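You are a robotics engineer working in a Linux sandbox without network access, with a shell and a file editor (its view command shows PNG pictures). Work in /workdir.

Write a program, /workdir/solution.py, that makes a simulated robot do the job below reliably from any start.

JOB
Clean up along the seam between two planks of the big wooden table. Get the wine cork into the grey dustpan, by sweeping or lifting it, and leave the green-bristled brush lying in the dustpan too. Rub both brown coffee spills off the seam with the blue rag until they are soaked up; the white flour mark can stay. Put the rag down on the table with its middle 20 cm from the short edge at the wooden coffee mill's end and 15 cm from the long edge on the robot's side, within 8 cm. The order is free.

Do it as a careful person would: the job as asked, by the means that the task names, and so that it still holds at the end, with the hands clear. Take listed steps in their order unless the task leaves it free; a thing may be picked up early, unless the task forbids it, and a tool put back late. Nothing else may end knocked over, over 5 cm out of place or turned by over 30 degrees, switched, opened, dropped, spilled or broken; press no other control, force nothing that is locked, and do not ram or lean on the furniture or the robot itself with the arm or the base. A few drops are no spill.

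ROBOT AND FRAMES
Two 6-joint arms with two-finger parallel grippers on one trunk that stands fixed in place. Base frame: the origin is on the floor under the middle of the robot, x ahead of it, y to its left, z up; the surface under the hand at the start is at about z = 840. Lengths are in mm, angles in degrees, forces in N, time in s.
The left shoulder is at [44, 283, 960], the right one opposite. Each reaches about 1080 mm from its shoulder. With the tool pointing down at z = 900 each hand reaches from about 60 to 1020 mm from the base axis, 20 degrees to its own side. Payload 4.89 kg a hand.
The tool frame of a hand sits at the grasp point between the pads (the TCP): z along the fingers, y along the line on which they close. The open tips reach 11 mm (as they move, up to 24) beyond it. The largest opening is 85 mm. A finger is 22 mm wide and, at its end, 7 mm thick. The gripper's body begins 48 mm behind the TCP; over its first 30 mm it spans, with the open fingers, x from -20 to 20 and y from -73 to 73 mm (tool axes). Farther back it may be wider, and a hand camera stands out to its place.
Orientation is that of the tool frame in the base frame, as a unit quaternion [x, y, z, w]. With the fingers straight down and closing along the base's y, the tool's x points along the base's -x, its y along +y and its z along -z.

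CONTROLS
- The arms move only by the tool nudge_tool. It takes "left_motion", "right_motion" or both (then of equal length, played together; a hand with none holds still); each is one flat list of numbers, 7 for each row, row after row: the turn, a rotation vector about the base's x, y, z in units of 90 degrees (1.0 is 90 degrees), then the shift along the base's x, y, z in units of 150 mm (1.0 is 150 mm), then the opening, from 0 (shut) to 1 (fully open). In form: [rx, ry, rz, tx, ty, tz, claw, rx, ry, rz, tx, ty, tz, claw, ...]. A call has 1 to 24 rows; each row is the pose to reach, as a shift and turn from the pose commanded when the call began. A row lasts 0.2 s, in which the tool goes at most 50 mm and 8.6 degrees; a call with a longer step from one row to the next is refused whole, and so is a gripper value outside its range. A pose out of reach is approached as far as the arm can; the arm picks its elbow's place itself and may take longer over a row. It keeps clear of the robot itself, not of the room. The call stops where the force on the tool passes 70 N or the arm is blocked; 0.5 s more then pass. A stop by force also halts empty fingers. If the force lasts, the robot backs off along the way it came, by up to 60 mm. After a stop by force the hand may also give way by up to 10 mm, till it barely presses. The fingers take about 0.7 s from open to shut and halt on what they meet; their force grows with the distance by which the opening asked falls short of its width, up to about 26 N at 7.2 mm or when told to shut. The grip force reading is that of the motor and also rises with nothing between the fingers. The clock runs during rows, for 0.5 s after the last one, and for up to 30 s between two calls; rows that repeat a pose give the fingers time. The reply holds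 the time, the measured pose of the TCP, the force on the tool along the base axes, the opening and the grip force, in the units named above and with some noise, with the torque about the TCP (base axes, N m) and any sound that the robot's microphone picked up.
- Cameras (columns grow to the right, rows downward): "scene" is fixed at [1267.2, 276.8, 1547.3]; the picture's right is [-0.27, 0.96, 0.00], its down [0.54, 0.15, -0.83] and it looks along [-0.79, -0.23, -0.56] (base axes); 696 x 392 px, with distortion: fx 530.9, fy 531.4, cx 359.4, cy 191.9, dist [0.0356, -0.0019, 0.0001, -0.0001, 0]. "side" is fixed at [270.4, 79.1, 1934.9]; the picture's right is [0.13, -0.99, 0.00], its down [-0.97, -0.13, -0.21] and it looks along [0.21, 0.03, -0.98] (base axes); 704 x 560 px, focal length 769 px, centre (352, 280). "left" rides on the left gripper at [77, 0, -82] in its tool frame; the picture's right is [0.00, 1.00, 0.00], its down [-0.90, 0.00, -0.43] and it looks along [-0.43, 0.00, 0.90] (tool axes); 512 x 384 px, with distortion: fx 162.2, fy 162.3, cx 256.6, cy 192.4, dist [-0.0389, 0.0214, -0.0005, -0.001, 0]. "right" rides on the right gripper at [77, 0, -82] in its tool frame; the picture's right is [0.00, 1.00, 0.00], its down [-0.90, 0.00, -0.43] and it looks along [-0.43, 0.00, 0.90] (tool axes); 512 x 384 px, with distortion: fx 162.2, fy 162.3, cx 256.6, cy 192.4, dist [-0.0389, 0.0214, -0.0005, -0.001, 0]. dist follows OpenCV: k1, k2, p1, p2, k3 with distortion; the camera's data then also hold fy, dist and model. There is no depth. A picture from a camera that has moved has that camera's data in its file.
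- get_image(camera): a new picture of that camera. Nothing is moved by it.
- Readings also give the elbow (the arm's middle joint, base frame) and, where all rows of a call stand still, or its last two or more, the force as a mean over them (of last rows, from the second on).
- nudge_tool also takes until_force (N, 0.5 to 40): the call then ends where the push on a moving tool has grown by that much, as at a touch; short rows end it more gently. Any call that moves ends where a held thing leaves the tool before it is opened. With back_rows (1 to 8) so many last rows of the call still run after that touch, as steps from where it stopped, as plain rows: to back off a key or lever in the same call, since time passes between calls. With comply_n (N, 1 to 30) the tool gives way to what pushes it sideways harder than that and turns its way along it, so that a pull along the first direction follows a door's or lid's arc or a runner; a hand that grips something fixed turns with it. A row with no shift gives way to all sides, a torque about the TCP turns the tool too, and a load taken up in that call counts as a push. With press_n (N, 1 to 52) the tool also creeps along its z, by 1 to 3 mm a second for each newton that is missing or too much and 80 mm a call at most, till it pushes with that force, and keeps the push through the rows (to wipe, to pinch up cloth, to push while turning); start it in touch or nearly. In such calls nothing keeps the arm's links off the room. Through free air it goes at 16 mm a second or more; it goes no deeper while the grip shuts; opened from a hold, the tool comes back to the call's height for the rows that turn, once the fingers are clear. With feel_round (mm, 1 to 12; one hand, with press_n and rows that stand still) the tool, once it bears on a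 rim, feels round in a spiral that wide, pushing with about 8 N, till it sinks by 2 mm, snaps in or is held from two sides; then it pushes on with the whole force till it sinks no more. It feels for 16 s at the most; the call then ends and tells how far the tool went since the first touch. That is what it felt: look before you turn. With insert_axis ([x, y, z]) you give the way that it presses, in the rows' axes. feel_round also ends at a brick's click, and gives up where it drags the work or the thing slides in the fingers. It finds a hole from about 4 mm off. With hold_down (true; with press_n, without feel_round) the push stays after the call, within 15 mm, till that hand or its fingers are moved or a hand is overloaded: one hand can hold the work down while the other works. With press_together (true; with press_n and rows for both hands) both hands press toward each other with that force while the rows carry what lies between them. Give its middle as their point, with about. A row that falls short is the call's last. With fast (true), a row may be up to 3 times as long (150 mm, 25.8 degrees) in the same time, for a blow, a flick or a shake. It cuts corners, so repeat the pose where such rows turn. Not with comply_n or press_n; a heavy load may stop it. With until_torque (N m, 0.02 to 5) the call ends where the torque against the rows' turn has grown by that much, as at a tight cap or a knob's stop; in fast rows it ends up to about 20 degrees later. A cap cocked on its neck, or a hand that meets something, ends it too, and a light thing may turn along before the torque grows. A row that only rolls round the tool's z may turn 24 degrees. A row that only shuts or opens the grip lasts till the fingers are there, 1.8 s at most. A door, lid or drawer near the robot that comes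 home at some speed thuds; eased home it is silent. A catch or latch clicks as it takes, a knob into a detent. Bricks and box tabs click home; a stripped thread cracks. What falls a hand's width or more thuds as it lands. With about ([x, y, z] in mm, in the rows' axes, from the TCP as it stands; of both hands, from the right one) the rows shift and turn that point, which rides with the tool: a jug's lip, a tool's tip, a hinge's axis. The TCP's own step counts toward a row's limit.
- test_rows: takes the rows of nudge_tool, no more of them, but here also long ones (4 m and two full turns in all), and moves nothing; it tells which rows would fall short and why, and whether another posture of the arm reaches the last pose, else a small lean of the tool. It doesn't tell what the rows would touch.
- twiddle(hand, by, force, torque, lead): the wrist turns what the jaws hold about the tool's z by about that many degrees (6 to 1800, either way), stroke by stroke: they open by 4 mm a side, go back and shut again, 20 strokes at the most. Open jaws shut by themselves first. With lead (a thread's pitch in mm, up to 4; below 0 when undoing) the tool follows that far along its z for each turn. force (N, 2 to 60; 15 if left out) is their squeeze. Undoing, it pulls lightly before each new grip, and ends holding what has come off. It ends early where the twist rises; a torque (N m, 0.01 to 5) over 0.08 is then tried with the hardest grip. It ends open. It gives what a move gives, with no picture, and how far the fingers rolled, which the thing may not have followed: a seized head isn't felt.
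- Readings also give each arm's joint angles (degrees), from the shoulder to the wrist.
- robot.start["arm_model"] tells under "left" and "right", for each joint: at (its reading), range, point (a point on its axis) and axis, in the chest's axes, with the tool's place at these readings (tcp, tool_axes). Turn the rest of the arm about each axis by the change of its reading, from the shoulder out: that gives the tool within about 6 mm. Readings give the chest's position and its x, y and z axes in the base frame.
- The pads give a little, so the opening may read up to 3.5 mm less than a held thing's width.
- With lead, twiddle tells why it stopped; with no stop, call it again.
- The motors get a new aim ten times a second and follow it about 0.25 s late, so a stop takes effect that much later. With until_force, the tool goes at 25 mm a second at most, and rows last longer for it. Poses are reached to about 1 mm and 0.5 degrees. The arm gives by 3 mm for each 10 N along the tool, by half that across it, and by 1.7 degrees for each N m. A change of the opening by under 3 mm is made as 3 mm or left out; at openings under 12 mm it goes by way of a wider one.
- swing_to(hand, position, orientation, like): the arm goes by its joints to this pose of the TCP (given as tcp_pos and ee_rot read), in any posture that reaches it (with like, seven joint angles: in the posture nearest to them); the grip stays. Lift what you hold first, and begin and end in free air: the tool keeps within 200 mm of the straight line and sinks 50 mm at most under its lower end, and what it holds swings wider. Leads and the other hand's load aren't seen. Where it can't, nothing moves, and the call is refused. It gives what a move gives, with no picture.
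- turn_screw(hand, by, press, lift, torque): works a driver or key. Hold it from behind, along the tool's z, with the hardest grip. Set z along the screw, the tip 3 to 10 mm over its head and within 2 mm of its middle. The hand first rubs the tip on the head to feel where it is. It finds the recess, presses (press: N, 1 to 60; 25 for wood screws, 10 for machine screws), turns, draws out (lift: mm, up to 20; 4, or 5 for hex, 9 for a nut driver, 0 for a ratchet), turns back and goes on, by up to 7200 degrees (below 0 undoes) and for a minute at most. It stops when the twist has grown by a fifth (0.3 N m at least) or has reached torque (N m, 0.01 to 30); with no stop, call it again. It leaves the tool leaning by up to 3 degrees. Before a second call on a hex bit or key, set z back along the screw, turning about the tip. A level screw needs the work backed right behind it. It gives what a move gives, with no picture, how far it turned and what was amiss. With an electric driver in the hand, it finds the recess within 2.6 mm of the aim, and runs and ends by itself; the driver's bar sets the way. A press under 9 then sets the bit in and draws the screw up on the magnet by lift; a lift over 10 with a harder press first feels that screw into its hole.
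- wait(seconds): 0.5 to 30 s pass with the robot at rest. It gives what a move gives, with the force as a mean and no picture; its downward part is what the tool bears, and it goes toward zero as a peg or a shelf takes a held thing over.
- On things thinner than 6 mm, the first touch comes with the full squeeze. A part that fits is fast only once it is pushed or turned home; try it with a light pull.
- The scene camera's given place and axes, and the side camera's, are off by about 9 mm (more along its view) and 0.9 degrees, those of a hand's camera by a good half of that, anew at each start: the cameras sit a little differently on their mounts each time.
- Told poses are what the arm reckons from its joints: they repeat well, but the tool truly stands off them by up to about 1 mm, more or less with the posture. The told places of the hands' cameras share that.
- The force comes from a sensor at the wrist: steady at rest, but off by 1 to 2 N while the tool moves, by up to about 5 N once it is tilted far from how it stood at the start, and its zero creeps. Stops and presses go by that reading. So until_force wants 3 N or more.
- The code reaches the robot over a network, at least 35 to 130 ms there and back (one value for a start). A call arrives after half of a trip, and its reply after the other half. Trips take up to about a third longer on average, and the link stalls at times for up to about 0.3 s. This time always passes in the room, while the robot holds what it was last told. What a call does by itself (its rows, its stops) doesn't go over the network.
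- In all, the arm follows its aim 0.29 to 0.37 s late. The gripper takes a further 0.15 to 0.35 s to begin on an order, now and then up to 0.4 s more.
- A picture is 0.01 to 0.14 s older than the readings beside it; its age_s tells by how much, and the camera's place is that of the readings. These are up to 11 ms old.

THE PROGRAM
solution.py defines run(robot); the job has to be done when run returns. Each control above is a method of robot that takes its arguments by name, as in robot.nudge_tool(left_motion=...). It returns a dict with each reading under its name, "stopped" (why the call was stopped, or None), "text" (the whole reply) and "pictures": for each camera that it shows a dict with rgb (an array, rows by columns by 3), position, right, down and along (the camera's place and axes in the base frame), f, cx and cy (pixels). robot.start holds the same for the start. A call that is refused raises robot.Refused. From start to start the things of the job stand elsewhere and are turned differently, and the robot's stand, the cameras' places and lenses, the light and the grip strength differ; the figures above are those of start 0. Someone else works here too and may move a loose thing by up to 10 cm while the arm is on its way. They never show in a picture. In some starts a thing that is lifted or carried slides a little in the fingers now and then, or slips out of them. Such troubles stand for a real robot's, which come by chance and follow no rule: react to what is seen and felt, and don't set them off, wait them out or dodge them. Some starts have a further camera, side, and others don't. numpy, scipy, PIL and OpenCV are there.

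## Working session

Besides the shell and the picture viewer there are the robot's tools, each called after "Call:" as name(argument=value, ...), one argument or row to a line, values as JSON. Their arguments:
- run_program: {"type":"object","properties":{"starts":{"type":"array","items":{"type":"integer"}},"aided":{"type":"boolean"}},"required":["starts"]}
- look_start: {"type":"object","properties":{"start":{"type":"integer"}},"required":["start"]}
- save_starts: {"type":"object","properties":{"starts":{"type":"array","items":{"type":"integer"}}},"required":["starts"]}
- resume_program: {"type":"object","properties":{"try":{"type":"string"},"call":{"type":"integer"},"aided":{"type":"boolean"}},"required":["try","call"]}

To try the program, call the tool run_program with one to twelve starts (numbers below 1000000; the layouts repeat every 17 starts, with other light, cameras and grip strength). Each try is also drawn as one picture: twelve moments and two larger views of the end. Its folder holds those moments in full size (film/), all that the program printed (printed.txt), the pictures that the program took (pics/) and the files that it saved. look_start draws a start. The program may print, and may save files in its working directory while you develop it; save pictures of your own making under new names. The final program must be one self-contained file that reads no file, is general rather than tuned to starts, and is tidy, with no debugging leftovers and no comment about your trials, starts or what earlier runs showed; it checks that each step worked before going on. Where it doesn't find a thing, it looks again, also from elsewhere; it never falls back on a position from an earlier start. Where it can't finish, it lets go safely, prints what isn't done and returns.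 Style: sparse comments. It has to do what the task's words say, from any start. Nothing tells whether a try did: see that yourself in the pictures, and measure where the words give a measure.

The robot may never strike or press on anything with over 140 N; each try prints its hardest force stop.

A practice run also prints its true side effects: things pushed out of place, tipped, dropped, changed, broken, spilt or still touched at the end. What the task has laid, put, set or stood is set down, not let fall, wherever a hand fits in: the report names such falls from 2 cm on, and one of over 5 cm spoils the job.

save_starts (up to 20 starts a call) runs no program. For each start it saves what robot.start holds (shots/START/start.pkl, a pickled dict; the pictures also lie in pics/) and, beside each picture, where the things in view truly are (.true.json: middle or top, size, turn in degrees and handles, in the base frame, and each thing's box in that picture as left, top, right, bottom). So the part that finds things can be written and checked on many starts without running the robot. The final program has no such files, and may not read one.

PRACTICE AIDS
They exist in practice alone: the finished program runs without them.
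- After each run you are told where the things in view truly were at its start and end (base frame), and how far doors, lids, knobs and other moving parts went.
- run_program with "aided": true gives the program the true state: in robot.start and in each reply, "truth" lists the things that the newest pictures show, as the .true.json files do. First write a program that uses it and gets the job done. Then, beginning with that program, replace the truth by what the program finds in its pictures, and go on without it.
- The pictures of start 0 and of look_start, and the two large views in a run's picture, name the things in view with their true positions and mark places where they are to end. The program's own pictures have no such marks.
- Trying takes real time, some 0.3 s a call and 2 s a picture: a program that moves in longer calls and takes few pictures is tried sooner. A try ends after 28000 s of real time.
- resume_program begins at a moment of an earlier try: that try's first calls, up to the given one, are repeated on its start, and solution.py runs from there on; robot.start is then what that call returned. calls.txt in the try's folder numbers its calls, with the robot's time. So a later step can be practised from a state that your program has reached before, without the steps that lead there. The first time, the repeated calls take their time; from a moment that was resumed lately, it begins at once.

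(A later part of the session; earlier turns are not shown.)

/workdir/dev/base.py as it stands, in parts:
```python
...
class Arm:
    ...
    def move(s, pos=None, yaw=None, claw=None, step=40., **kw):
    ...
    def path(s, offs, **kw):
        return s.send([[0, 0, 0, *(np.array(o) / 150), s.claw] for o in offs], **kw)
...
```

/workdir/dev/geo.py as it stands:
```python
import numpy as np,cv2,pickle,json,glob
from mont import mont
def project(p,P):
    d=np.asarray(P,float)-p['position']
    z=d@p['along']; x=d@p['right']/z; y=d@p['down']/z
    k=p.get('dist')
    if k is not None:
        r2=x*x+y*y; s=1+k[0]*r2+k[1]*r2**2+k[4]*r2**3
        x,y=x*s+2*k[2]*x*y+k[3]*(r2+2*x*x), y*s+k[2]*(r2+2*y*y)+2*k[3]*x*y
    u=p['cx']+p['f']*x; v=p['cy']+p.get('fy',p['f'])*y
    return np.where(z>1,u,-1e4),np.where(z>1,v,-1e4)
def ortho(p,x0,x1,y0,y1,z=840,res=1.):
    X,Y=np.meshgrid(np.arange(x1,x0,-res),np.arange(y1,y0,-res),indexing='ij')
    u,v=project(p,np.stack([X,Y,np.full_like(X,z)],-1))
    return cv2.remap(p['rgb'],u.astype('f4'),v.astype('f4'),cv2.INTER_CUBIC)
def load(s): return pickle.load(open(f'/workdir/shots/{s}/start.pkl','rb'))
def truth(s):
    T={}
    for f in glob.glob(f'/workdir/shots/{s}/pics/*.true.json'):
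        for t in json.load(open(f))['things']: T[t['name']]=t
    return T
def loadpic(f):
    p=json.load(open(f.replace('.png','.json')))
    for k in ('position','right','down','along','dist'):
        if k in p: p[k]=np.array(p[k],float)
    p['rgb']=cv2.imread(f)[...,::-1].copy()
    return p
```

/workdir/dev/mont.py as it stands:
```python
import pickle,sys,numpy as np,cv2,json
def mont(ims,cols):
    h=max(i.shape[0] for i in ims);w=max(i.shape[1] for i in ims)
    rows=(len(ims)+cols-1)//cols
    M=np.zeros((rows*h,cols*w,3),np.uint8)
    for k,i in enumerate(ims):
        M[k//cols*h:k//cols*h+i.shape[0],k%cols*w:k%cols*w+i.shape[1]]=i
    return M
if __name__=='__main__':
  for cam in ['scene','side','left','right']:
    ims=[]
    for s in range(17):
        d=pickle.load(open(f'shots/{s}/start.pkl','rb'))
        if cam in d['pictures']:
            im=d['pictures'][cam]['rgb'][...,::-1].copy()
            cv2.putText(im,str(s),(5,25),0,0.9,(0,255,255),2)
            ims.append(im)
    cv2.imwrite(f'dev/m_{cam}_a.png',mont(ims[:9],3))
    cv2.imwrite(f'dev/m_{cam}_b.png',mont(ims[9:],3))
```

Call:
run_program(
  starts=[0],
  aided=true,
)

```text
start 0: the program ran to its end; ended at 104 s after 63 calls; force stops 0; side effects: none; picture: runs/002_start0/film.png
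truly, at the start (base frame, mm): cork middle [596.0, 2.0, 850.0], turned -165.0 degrees; dustpan middle [500.0, 308.0, 872.0], turned -90.0 degrees; pastry brush middle [499.0, -146.0, 846.0], turned -139.0 degrees; blue rag middle [767.0, -258.0, 841.0], its own corners [[880.0, -347.0, 841.0], [858.0, -151.0, 841.0], [661.0, -172.0, 841.0], [683.0, -368.0, 841.0]], 100% lying open; preparing table top [830.0, 680.0, 840.0], turned 90.0 degrees; walnut middle [802.0, 252.0, 857.0], turned -166.0 degrees
truly, at the end (base frame, mm): cork middle [501.0, 298.0, 854.0], turned 180.0 degrees; dustpan middle [500.0, 307.0, 872.0], turned -90.0 degrees; pastry brush middle [491.0, -199.0, 846.0], turned -140.0 degrees; blue rag middle [534.0, -176.0, 856.0], its own corners [[587.0, -205.0, 854.0], [616.0, -170.0, 841.0], [503.0, -163.0, 841.0], [462.0, -209.0, 852.0]], 27% lying open; preparing table top [830.0, 680.0, 840.0], turned 90.0 degrees; orange half middle [800.0, 535.0, 871.0], turned 90.0 degrees; orange half middle [800.0, 625.0, 871.0], turned 90.0 degrees; fruit board middle [800.0, 580.0, 847.0], turned 94.0 degrees
truly, parts that move: coffee mill crank turns from 0 (shut) to 360 (open) degrees: 0 at the start, 0 to 0 on the way, 0 at the end; coffee mill drawer slides from 0 (shut) to 70 (open) mm: 0 at the start, 0 to 0 on the way, 0 at the end
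866, 0.0, -0.001]
left_wrist_force: [0.1, -0.3, -0.1]
left_ft_torque: [0.05, 0.0, 0.01]
left_grip_width: 85.3
left_grasp_force: 0.1
left_joint angles: [-33.1, -3.8, 0.0, 88.3, 84.5, 90.2, -93.1]
left_elbow: [40.0, 399.0, 1383.9]
right_tcp_pos: [680.1, 140.8, 866.4]
right_ee_rot: [0.001, 1.0, 0.002, -0.001]
right_wrist_force: [-2.2, -2.6, 11.0]
right_ft_torque: [-0.1, -0.03, 0.01]
right_grip_width: 3.1
right_grasp_force: 10.3
right_joint angles: [32.8, 54.4, 0.0, 50.2, 104.6, 89.8, 33.0]
right_elbow: [347.2, -226.8, 1207.0]
right joints allow a turn about the tool's z of: [140.0, -200.0]
chest position: [-0.3, -0.1, 959.9]
chest axes: [[1.0, 0.0, 0.0003], [0.0, 1.0, 0.0001], [-0.0003, -0.0001, 1.0]]
t=94.9 right pos=[679.6, 140.2, 1044.8] yaw=0 F=[-0.5, 0.6, -1.1] w=3.1 g=10.6 stop=None {}
t=97.8 right pos=[529.8, -181.0, 1049.2] yaw=-0 F=[0.4, 1.0, -0.6] w=3.1 g=10.5 stop=None {}
t=99.5 right pos=[529.9, -179.5, 880.3] yaw=-0 F=[0.2, 0.9, 0.4] w=3.1 g=11.3 stop=None {}
t=101.6 right pos=[529.9, -179.6, 880.4] yaw=-0 F=[0.4, 0.8, 0.3] w=59.2 g=0.0 stop=None {}
t=103.5 right pos=[530.5, -179.4, 1099.9] yaw=-0 F=[0.2, 0.8, -0.5] w=59.2 g=0.1 stop=None {}
taken [{'name': 'cork', 'centre': [501.0, 298.0, 854.0], 'size': [44.0, 21.0, 21.0], 'yaw': 180.0, 'tilt': 0, 'foot_top_z': [843.0, 865.0]}, {'name': 'dustpan', 'centre': [500.0, 307.0, 872.0], 'size': [343.0, 245.0, 64.0], 'yaw': -90.0, 'tilt': 0, 'foot_top_z': [840.0, 904.0], 'handles': [[500.0, 426.0, 889.0]]}, {'name': 'pastry brush', 'centre': [491.0, -199.0, 846.0], 'size': [206.0, 36.0, 11.0], 'yaw': -140.0, 'tilt': 0, 'foot_top_z': [840.0, 851.0], 'handles': [[520.0, -174.0, 845.0]]}, {'name': 'blue rag', 'centre': [534.0, -176.0, 856.0], 'corners': [[462.0, -209.0, 852.0], [566.0, -246.0, 842.0], [615.0, -154.0, 841.0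], [489.0, -139.0, 847.0]], 'top_z': 885.0, 'own_corners': [[587.0, -205.0, 854.0], [616.0, -170.0, 841.0], [503.0, -163.0, 841.0], [462.0, -209.0, 852.0]], 'lies_open': 0.27}, {'name': 'preparing table', 'top': [830.0, 680.0, 840.0], 'size': [2080.0, 860.0], 'yaw': 90.0}, {'name': 'orange half', 'centre': [800.0, 535.0, 871.0], 'size': [72.0, 72.0, 34.0], 'yaw': 90.0, 'tilt': 0, 'foot_top_z': [854.0, 888.0]}, {'name': 'orange half', 'centre': [800.0, 625.0, 871.0], 'size': [72.0, 72.0, 34.0], 'yaw': 90.0, 'tilt': 0, 'foot_top_z': [854.0, 888.0]}, {'name': 'fruit board', 'centre': [800.0, 580.0, 847.0], 'size': [200.0, 110.0, 14.0], 'yaw': 94.0, 'tilt': 0, 'foot_top_z': [840.0, 854.0]}]
```

```bash
cd /workdir; ls runs/002_start0 runs/002_start0/pics; grep '^t=' runs/002_start0/printed.txt; head -8 runs/002_start0/calls.txt
```

```text
runs/002_start0:
calls.txt
film
film.png
pics
printed.txt
solution.py

runs/002_start0/pics:
000_left.json
000_left.png
000_right.json
000_right.png
000_scene.json
000_scene.png
000_side.json
000_side.png
003_right.json
003_right.png
008_right.json
008_right.png
016_right.json
016_right.png
019_right.json
019_right.png
027_right.json
027_right.png
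035_right.json
035_right.png
042_right.json
042_right.png
043_scene.json
043_scene.png
045_right.json
045_right.png
046_scene.json
046_scene.png
051_right.json
051_right.png
052_scene.json
052_scene.png
058_right.json
058_right.png
059_scene.json
059_scene.png
064_right.json
064_right.png
065_scene.json
065_scene.png
071_right.json
071_right.png
072_scene.json
072_scene.png
078_right.json
078_right.png
079_scene.json
079_scene.png
t=2.5 left pos=[519.9, 560.7, 1180.0] yaw=-60 F=[-0.2, -0.5, 0.3] w=85.3 g=0.0 stop=None {}
t=4.7 right pos=[596.2, 2.8, 959.4] yaw=15 F=[0.5, 0.5, -0.3] w=51.2 g=0.0 stop=None {}
t=6.2 right pos=[595.6, 1.5, 866.9] yaw=15 F=[0.0, 0.3, 0.4] w=51.2 g=0.0 stop=None {}
t=8.0 right pos=[595.6, 1.4, 866.8] yaw=15 F=[-0.3, 0.5, 0.4] w=20.8 g=26.2 stop=None {}
t=9.3 right pos=[596.5, 1.5, 959.9] yaw=15 F=[-0.2, 0.5, -0.6] w=20.8 g=25.6 stop=None {}
t=11.7 right pos=[499.5, 298.2, 959.5] yaw=0 F=[0.3, 0.7, -0.5] w=20.8 g=26.2 stop=None {}
t=12.8 right pos=[500.3, 298.3, 885.6] yaw=-0 F=[-0.5, 0.4, 0.1] w=20.8 g=25.8 stop=None {}
t=14.6 right pos=[500.2, 298.2, 870.7] yaw=-0 F=[0.3, 0.2, 1.0] w=20.8 g=26.2 stop=stopped in row 6 (right hand): the force on the tool changed by as much as was asked; the commanded pose now lies on the row's line, as far along as the tool got {'until_force': 4}
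t=16.3 right pos=[500.2, 298.2, 870.7] yaw=-0 F=[0.3, 0.5, 0.0] w=42.8 g=0.0 stop=None {}
t=17.9 right pos=[500.1, 297.3, 999.4] yaw=0 F=[0.0, 0.9, -0.5] w=42.8 g=0.0 stop=None {}
t=21.0 right pos=[498.2, -145.9, 1000.3] yaw=41 F=[0.4, 1.0, -0.1] w=46.8 g=0.0 stop=None {}
t=22.1 right pos=[499.6, -145.4, 960.2] yaw=41 F=[0.3, 0.5, 0.4] w=46.8 g=0.0 stop=None {}
t=23.7 right pos=[498.5, -146.7, 874.8] yaw=41 F=[0.4, 0.9, -0.4] w=46.8 g=0.1 stop=None {}
t=25.0 right pos=[499.2, -146.0, 870.2] yaw=41 F=[-0.3, 0.5, 0.3] w=46.8 g=0.2 stop=stopped in row 4 (right hand): the force on the tool changed by as much as was asked; the commanded pose now lies on the row's line, as far along as the tool got {'until_force': 4}
t=25.9 right pos=[499.4, -146.2, 875.9] yaw=41 F=[0.0, 0.3, -0.3] w=46.8 g=0.0 stop=None {}
t=27.6 right pos=[499.3, -146.1, 875.6] yaw=41 F=[0.0, 0.4, -0.2] w=0.0 g=20.6 stop=None {}
t=28.9 right pos=[498.8, -146.4, 959.7] yaw=41 F=[0.1, 0.4, -0.4] w=0.0 g=20.6 stop=None {}
t=32.6 right pos=[500.9, 242.8, 960.4] yaw=0 F=[0.1, 0.5, -0.2] w=0.0 g=20.7 stop=None {}
t=34.6 right pos=[498.4, 243.4, 884.7] yaw=-0 F=[-0.3, 0.5, -0.3] w=0.0 g=20.4 stop=None {}
t=36.6 right pos=[499.7, 242.9, 868.4] yaw=-0 F=[-0.1, 0.3, 1.3] w=0.0 g=21.1 stop=stopped in row 7 (right hand): the force on the tool changed by as much as was asked; the commanded pose now lies on the row's line, as far along as the tool got {'until_force': 4}
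t=38.5 right pos=[499.6, 243.0, 868.4] yaw=-0 F=[-0.4, 0.1, 0.1] w=38.0 g=0.1 stop=None {}
t=40.2 right pos=[500.0, 243.6, 1000.3] yaw=0 F=[-0.2, 1.1, -0.2] w=38.0 g=0.0 stop=None {}
t=44.0 right pos=[767.0, -257.8, 1000.1] yaw=0 F=[0.0, 0.3, 0.1] w=68.0 g=0.0 stop=None {}
t=45.5 right pos=[766.9, -258.2, 874.7] yaw=-0 F=[0.0, 1.1, 0.2] w=68.0 g=0.2 stop=None {}
t=47.5 right pos=[767.3, -258.1, 858.8] yaw=-0 F=[-0.2, 0.1, 0.8] w=68.0 g=0.2 stop=stopped in row 7 (right hand): the force on the tool changed by as much as was asked; the commanded pose now lies on the row's line, as far along as the tool got {'until_force': 4}
t=54.3 right pos=[767.6, -258.5, 866.1] yaw=-0 F=[0.4, 0.5, 7.3] w=3.1 g=10.2 stop=None {'press_n': 8}
t=56.1 right pos=[766.6, -258.1, 1046.0] yaw=0 F=[-0.2, 0.9, -0.1] w=3.1 g=10.9 stop=None {}
t=57.9 right pos=[680.1, -85.1, 1049.5] yaw=-0 F=[0.0, 0.7, -0.3] w=3.1 g=10.9 stop=None {}
t=59.5 right pos=[679.8, -84.9, 890.1] yaw=-0 F=[0.1, 0.8, 0.8] w=3.1 g=10.4 stop=None {}
t=61.7 right pos=[680.6, -84.7, 868.6] yaw=0 F=[-0.3, 0.4, 2.1] w=3.1 g=10.7 stop=stopped in row 9 (right hand): the force on the tool changed by as much as was asked; the commanded pose now lies on the row's line, as far along as the tool got {'until_force': 4}
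t=67.4 right pos=[680.0, -85.0, 866.2] yaw=0 F=[-2.4, -2.0, 11.4] w=3.1 g=10.2 stop=None {'press_n': 10}
t=72.9 right pos=[680.1, -85.1, 866.2] yaw=0 F=[-2.2, -2.0, 10.9] w=3.1 g=10.5 stop=None {'press_n': 10}
t=74.6 right pos=[679.7, -84.6, 1045.1] yaw=-0 F=[-0.1, 0.3, -0.8] w=3.1 g=10.4 stop=None {}
t=77.6 right pos=[679.9, 139.2, 1049.9] yaw=0 F=[-0.2, 0.1, -0.3] w=3.1 g=10.4 stop=None {}
t=80.0 right pos=[680.3, 140.4, 889.2] yaw=-0 F=[-0.4, 0.6, -0.3] w=3.1 g=10.5 stop=None {}
t=82.0 right pos=[679.6, 140.3, 871.1] yaw=-0 F=[-0.3, 0.8, 0.7] w=3.1 g=10.5 stop=stopped in row 7 (right hand): the force on the tool changed by as much as was asked; the commanded pose now lies on the row's line, as far along as the tool got {'until_force': 4}
t=87.7 right pos=[680.3, 140.3, 866.4] yaw=-0 F=[-1.8, -2.2, 11.1] w=3.1 g=10.9 stop=None {'press_n': 10}
t=93.2 right pos=[680.1, 140.8, 866.4] yaw=-0 F=[-2.2, -2.6, 11.0] w=3.1 g=10.3 stop=None {'press_n': 10}
t=94.9 right pos=[679.6, 140.2, 1044.8] yaw=0 F=[-0.5, 0.6, -1.1] w=3.1 g=10.6 stop=None {}
t=97.8 right pos=[529.8, -181.0, 1049.2] yaw=-0 F=[0.4, 1.0, -0.6] w=3.1 g=10.5 stop=None {}
t=99.5 right pos=[529.9, -179.5, 880.3] yaw=-0 F=[0.2, 0.9, 0.4] w=3.1 g=11.3 stop=None {}
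t=101.6 right pos=[529.9, -179.6, 880.4] yaw=-0 F=[0.4, 0.8, 0.3] w=59.2 g=0.0 stop=None {}
t=103.5 right pos=[530.5, -179.4, 1099.9] yaw=-0 F=[0.2, 0.8, -0.5] w=59.2 g=0.1 stop=None {}
1 2.5 s nudge_tool
2 4.7 s nudge_tool
3 4.7 s get_image
4 6.2 s nudge_tool
5 8.0 s nudge_tool
6 9.3 s nudge_tool
7 9.3 s get_image
8 11.7 s nudge_tool
```

View /workdir/runs/002_start0/film.png

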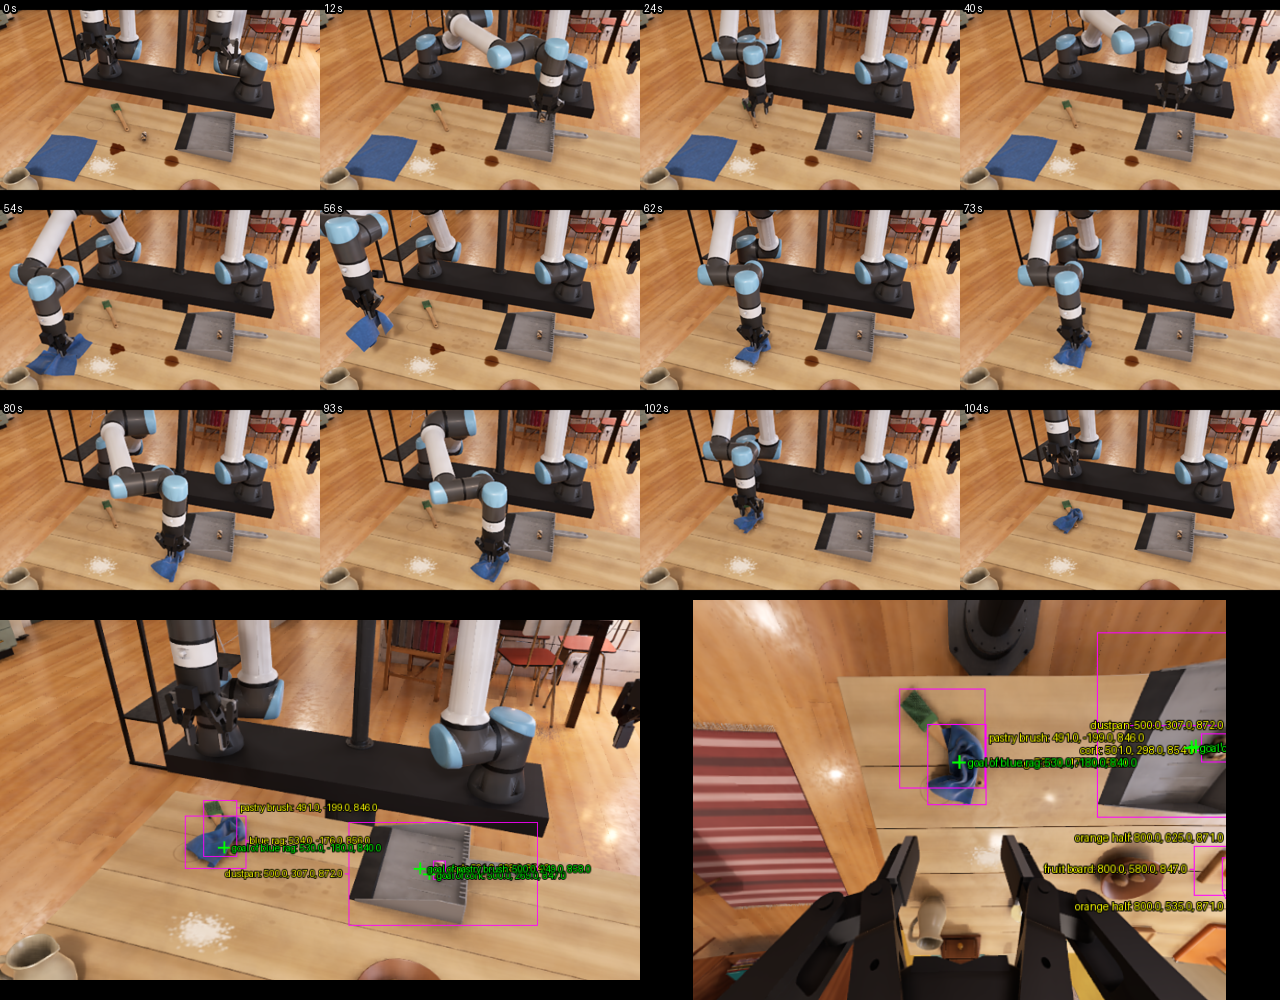

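```bash
cd /workdir/dev; cat > show.py <<'E'
import sys,glob,cv2
from mont import mont
run=glob.glob(f'/workdir/runs/{sys.argv[1]}*')[0]
pats=sys.argv[3:] or ['*']
fs=sorted(f for p in pats for f in glob.glob(f'{run}/pics/{p}.png'))
ims=[]
for f in fs:
    im=cv2.imread(f); cv2.putText(im,f.split('/')[-1][:-4],(5,20),0,.6,(0,255,255),2); ims.append(im)
cv2.imwrite('/workdir/dev/o.png',mont(ims,int(sys.argv[2])))
E
python3 show.py 002 4 '0[0-9][1-9]_right'
```

```text
(no output)
```

View /workdir/dev/o.png

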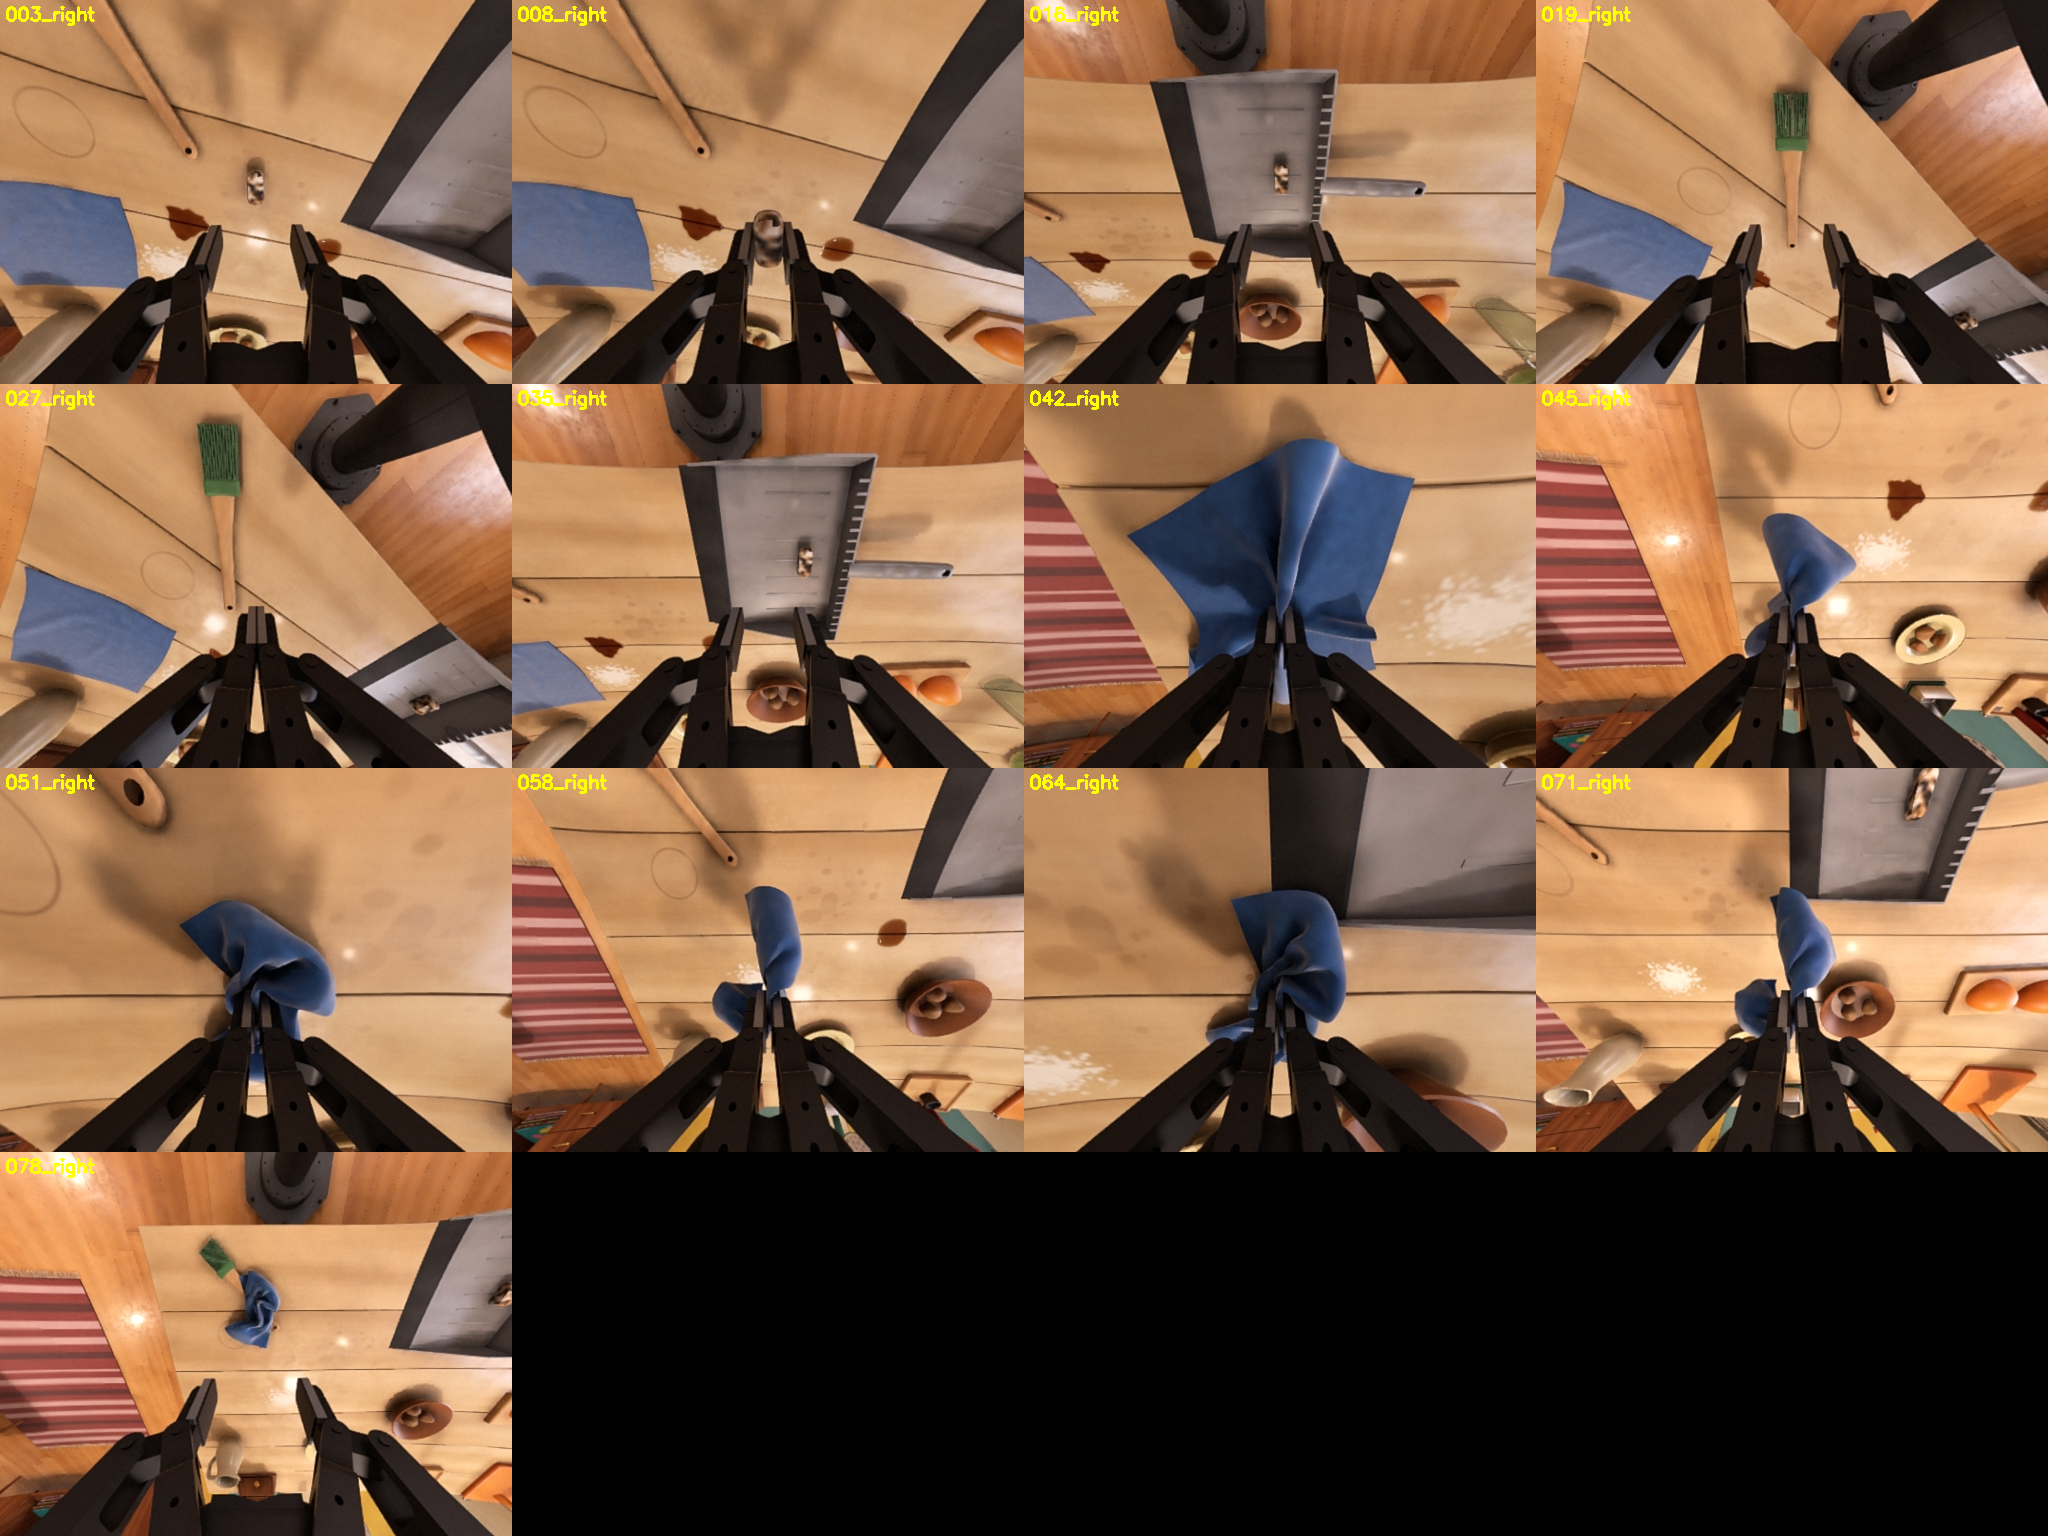

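```bash
cd /workdir; sed -n 28,38p runs/002_start0/calls.txt; cat dev/base.py > solution.py; cat >> solution.py <<'E'

def run(robot):
    sh = {'last': robot.start}
    R = Arm(robot, 'right', sh); R.claw = 0
    for s in ([680, -85], [680, 140]):
        for k in range(4):
            R.move([*s, 1020], 0)
            R.move([*s, 890], 0)
            R.move([*s, 850], 0, step=4, until_force=4)
            if k == 1:
                R.path([[0, 35 * np.sin(q), 0] for q in np.linspace(0, 2 * np.pi, 13)[1:]], press_n=10)
            elif k > 1:
                R.path([[20 * np.sin(2*q), 35 * np.sin(q), 0] for q in np.linspace(0, 2 * np.pi, 13)[1:]], press_n=10)
            R.move([*s, 1020], 0)
            R.move([s[0] + 60, s[1] - 90, 1020], 0)
            robot.get_image(camera='right')
E
```

```text
28 40.2 s get_image
29 44.0 s nudge_tool
30 45.5 s nudge_tool
31 47.5 s nudge_tool
32 54.3 s nudge_tool
33 54.3 s get_image
34 54.4 s get_image
35 56.1 s nudge_tool
36 56.1 s get_image
37 56.2 s get_image
38 57.9 s nudge_tool
```

Call:
resume_program(
  try="002_start0",
  call=35,
  aided=true,
)

```text
start 0: the program ran to its end; ended at 145 s after 54 calls; force stops 0; side effects: table rag is still touched; picture: runs/003_start0/film.png
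truly, at the start (base frame, mm): cork middle [596.0, 2.0, 850.0], turned -165.0 degrees; dustpan middle [500.0, 308.0, 872.0], turned -90.0 degrees; pastry brush middle [499.0, -146.0, 846.0], turned -139.0 degrees; blue rag middle [767.0, -258.0, 841.0], its own corners [[880.0, -347.0, 841.0], [858.0, -151.0, 841.0], [661.0, -172.0, 841.0], [683.0, -368.0, 841.0]], 100% lying open; preparing table top [830.0, 680.0, 840.0], turned 90.0 degrees; walnut middle [802.0, 252.0, 857.0], turned -166.0 degrees
truly, at the end (base frame, mm): cork middle [501.0, 298.0, 854.0], turned 180.0 degrees; dustpan middle [500.0, 307.0, 872.0], turned -90.0 degrees; pastry brush middle [491.0, -199.0, 846.0], turned -140.0 degrees; blue rag middle [740.0, 52.0, 962.0], its own corners [[747.0, 58.0, 910.0], [807.0, 59.0, 915.0], [717.0, 82.0, 920.0], [676.0, 35.0, 909.0]], 21% lying open; preparing table top [830.0, 680.0, 840.0], turned 90.0 degrees; dry crust middle [946.0, 34.0, 855.0], turned -58.0 degrees; walnut middle [802.0, 252.0, 857.0], turned -166.0 degrees; crust dish middle [970.0, 50.0, 852.0], turned 90.0 degrees; walnut middle [845.0, 261.0, 859.0], turned -31.0 degrees; dry crust middle [970.0, 77.0, 855.0], turned -180.0 degrees; nut bowl middle [830.0, 270.0, 859.0], turned 90.0 degrees; dry crust middle [990.0, 36.0, 855.0], turned 61.0 degrees; walnut middle [830.0, 303.0, 857.0], turned 86.0 degrees; bean jug middle [954.0, -272.0, 896.0], turned -70.0 degrees; orange half middle [800.0, 535.0, 871.0], turned 90.0 degrees; orange half middle [800.0, 625.0, 871.0], turned 90.0 degrees
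truly, parts that move: coffee mill crank turns from 0 (shut) to 360 (open) degrees: 0 at the start, 0 to 0 on the way, 0 at the end; coffee mill drawer slides from 0 (shut) to 70 (open) mm: 0 at the start, 0 to 0 on the way, 0 at the end
as asked; the commanded pose now lies on the row's line, as far along as the tool got {'until_force': 4}
t=110.6 right pos=[680.0, 139.8, 1018.9] yaw=0 F=[-0.4, 0.7, -0.4] w=3.1 g=10.5 stop=None {}
t=111.9 right pos=[740.5, 49.8, 1020.3] yaw=-0 F=[-0.2, 0.8, -0.4] w=3.1 g=10.4 stop=None {}
t=113.2 right pos=[679.6, 140.2, 1020.0] yaw=-0 F=[0.1, 0.4, 0.1] w=3.1 g=9.9 stop=None {}
t=114.8 right pos=[679.9, 139.9, 890.2] yaw=0 F=[-0.3, 0.4, 0.2] w=3.1 g=9.9 stop=None {}
t=116.9 right pos=[679.8, 140.2, 869.8] yaw=0 F=[0.0, 0.4, 2.0] w=3.1 g=10.7 stop=stopped in row 8 (right hand): the force on the tool changed by as much as was asked; the commanded pose now lies on the row's line, as far along as the tool got {'until_force': 4}
t=120.1 right pos=[681.0, 138.1, 867.7] yaw=0 F=[-0.2, -4.0, 10.1] w=3.1 g=11.1 stop=None {'press_n': 10}
t=121.6 right pos=[679.2, 141.9, 1014.1] yaw=0 F=[-0.6, 0.6, -0.5] w=3.1 g=10.7 stop=None {}
t=122.9 right pos=[739.9, 50.2, 1020.4] yaw=0 F=[0.1, 0.7, -0.3] w=3.1 g=10.4 stop=None {}
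t=124.5 right pos=[679.5, 139.9, 1019.8] yaw=-0 F=[0.3, 0.4, -0.9] w=3.1 g=10.8 stop=None {}
t=126.0 right pos=[680.5, 139.6, 890.0] yaw=0 F=[-0.6, 0.6, 0.8] w=3.1 g=11.0 stop=None {}
t=128.2 right pos=[680.3, 140.1, 869.9] yaw=0 F=[-0.4, 0.3, 1.6] w=3.1 g=11.2 stop=stopped in row 8 (right hand): the force on the tool changed by as much as was asked; the commanded pose now lies on the row's line, as far along as the tool got {'until_force': 4}
t=131.3 right pos=[680.6, 140.0, 867.7] yaw=0 F=[-2.3, -2.2, 8.6] w=3.1 g=10.5 stop=None {'press_n': 10}
t=132.8 right pos=[679.2, 140.2, 1014.3] yaw=0 F=[-0.3, 0.9, -0.7] w=3.1 g=10.4 stop=None {}
t=134.1 right pos=[740.7, 49.7, 1020.2] yaw=0 F=[0.1, 0.7, -0.3] w=3.1 g=10.8 stop=None {}
t=135.5 right pos=[679.8, 140.6, 1020.0] yaw=-0 F=[0.2, 0.4, -0.5] w=3.1 g=10.8 stop=None {}
t=137.0 right pos=[679.8, 139.7, 890.3] yaw=0 F=[-0.3, 1.3, 0.4] w=3.1 g=10.4 stop=None {}
t=139.3 right pos=[679.8, 140.2, 869.8] yaw=0 F=[-0.5, 1.0, 1.7] w=3.1 g=11.1 stop=stopped in row 8 (right hand): the force on the tool changed by as much as was asked; the commanded pose now lies on the row's line, as far along as the tool got {'until_force': 4}
t=142.4 right pos=[679.9, 139.4, 867.8] yaw=0 F=[-2.8, -3.5, 11.0] w=3.1 g=10.0 stop=None {'press_n': 10}
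t=143.9 right pos=[680.1, 140.8, 1013.8] yaw=0 F=[0.6, 0.7, -0.7] w=3.1 g=10.6 stop=None {}
t=145.2 right pos=[740.2, 49.1, 1020.6] yaw=0 F=[-0.3, 0.7, -0.4] w=3.1 g=10.2 stop=None {}
```

```bash
cd /workdir/dev; python3 - <<'E'
from geo import *
fs=sorted(glob.glob('/workdir/runs/003_start0/pics/*_right.png'))
print(fs)
ims=[]
for i,f in enumerate(fs[-8:]):
    p=loadpic(f); y=-85 if i<4 else 140
    ims.append(ortho(p,620,740,y-70,y+70,res=.4)[...,::-1])
cv2.imwrite('o.png',mont(ims,4))
E
```

```text
['/workdir/runs/003_start0/pics/053_right.png', '/workdir/runs/003_start0/pics/062_right.png', '/workdir/runs/003_start0/pics/071_right.png', '/workdir/runs/003_start0/pics/080_right.png', '/workdir/runs/003_start0/pics/087_right.png', '/workdir/runs/003_start0/pics/096_right.png', '/workdir/runs/003_start0/pics/104_right.png', '/workdir/runs/003_start0/pics/113_right.png']
```

View /workdir/dev/o.png

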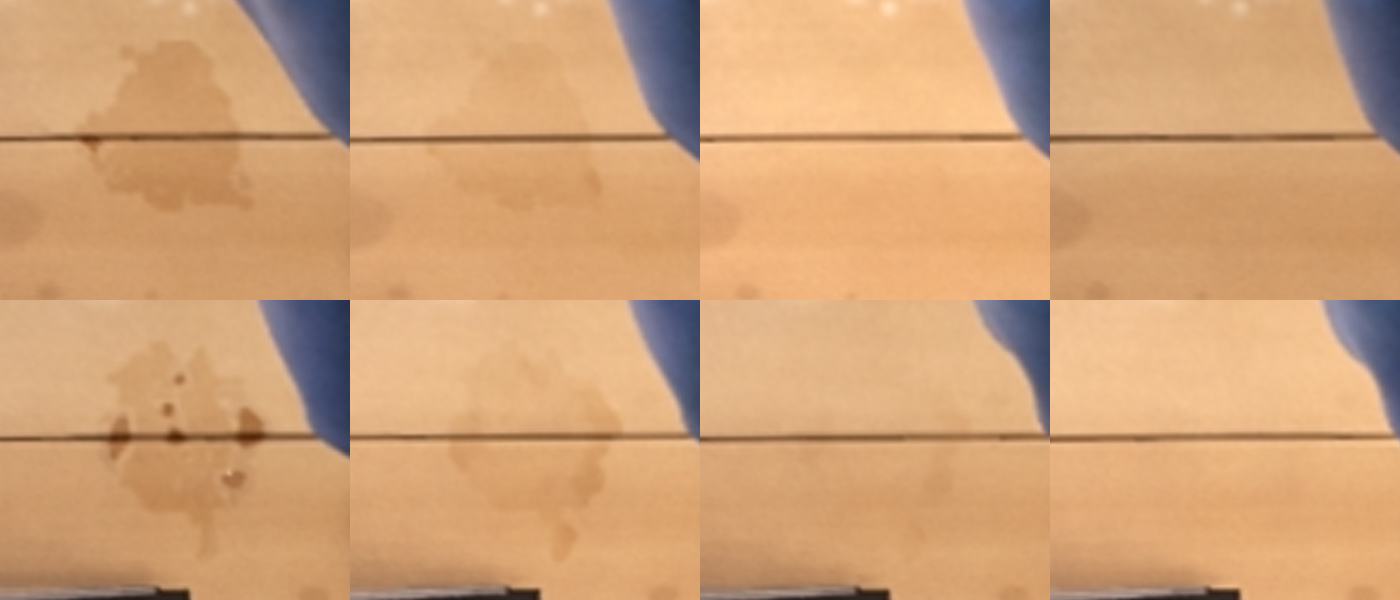

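```bash
cd /workdir/dev; python3 - <<'E'
from geo import *
def local(p,c,yaw,a0,a1,b0,b1,z,res):
    u=np.array([np.cos(np.radians(yaw)),np.sin(np.radians(yaw))]);v=np.array([-u[1],u[0]])
    B,A=np.meshgrid(np.arange(b0,b1,res),np.arange(a0,a1,res),indexing='ij')
    P=np.stack([c[0]+A*u[0]+B*v[0],c[1]+A*u[1]+B*v[1],np.full_like(A,z)],-1)
    U,V=project(p,P); im=cv2.remap(p['rgb'],U.astype('f4'),V.astype('f4'),cv2.INTER_CUBIC)[...,::-1].copy()
    for a in range(int(a0//20*20),a1,20):
        x=int((a-a0)/res); cv2.line(im,(x,0),(x,8),(0,255,0)); cv2.putText(im,str(a),(x,20),0,.33,(0,255,0))
    for b in range(int(b0//20*20),b1,20):
        y=int((b-b0)/res); cv2.line(im,(0,y),(8,y),(0,255,0)); cv2.putText(im,str(b),(9,y),0,.33,(0,255,0))
    return im
R='/workdir/runs/002_start0/pics/'
a=local(loadpic(R+'027_right.png'),(491,-199),-140,-120,120,-40,40,849,.3)
b=local(loadpic(R+'035_right.png'),(500,136),90,-20,370,-150,150,843,.5)
c=local(loadpic(R+'035_right.png'),(500,136),90,-20,370,-150,150,904,.5)
top=mont([b,c],2); M=np.zeros((top.shape[0]+a.shape[0],top.shape[1],3),'u1'); M[:top.shape[0]]=top; M[top.shape[0]:,:a.shape[1]]=a
s=load(15)['pictures']['scene']['rgb'][100:220,350:490,::-1]; s=cv2.resize(s,None,fx=2.2,fy=2.2,interpolation=cv2.INTER_CUBIC); M[top.shape[0]:top.shape[0]+s.shape[0],810:810+s.shape[1]]=s
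s=load(0)['pictures']['scene']['rgb'][210:340,370:590,::-1]; s=cv2.resize(s,None,fx=2,fy=2,interpolation=cv2.INTER_CUBIC); M[top.shape[0]:top.shape[0]+s.shape[0],1120:1120+s.shape[1]]=s
cv2.imwrite('o.png',M); print(loadpic(R+'035_right.png')['position'])
E
```

```text
[ 423.3  241.8 1082. ]
```

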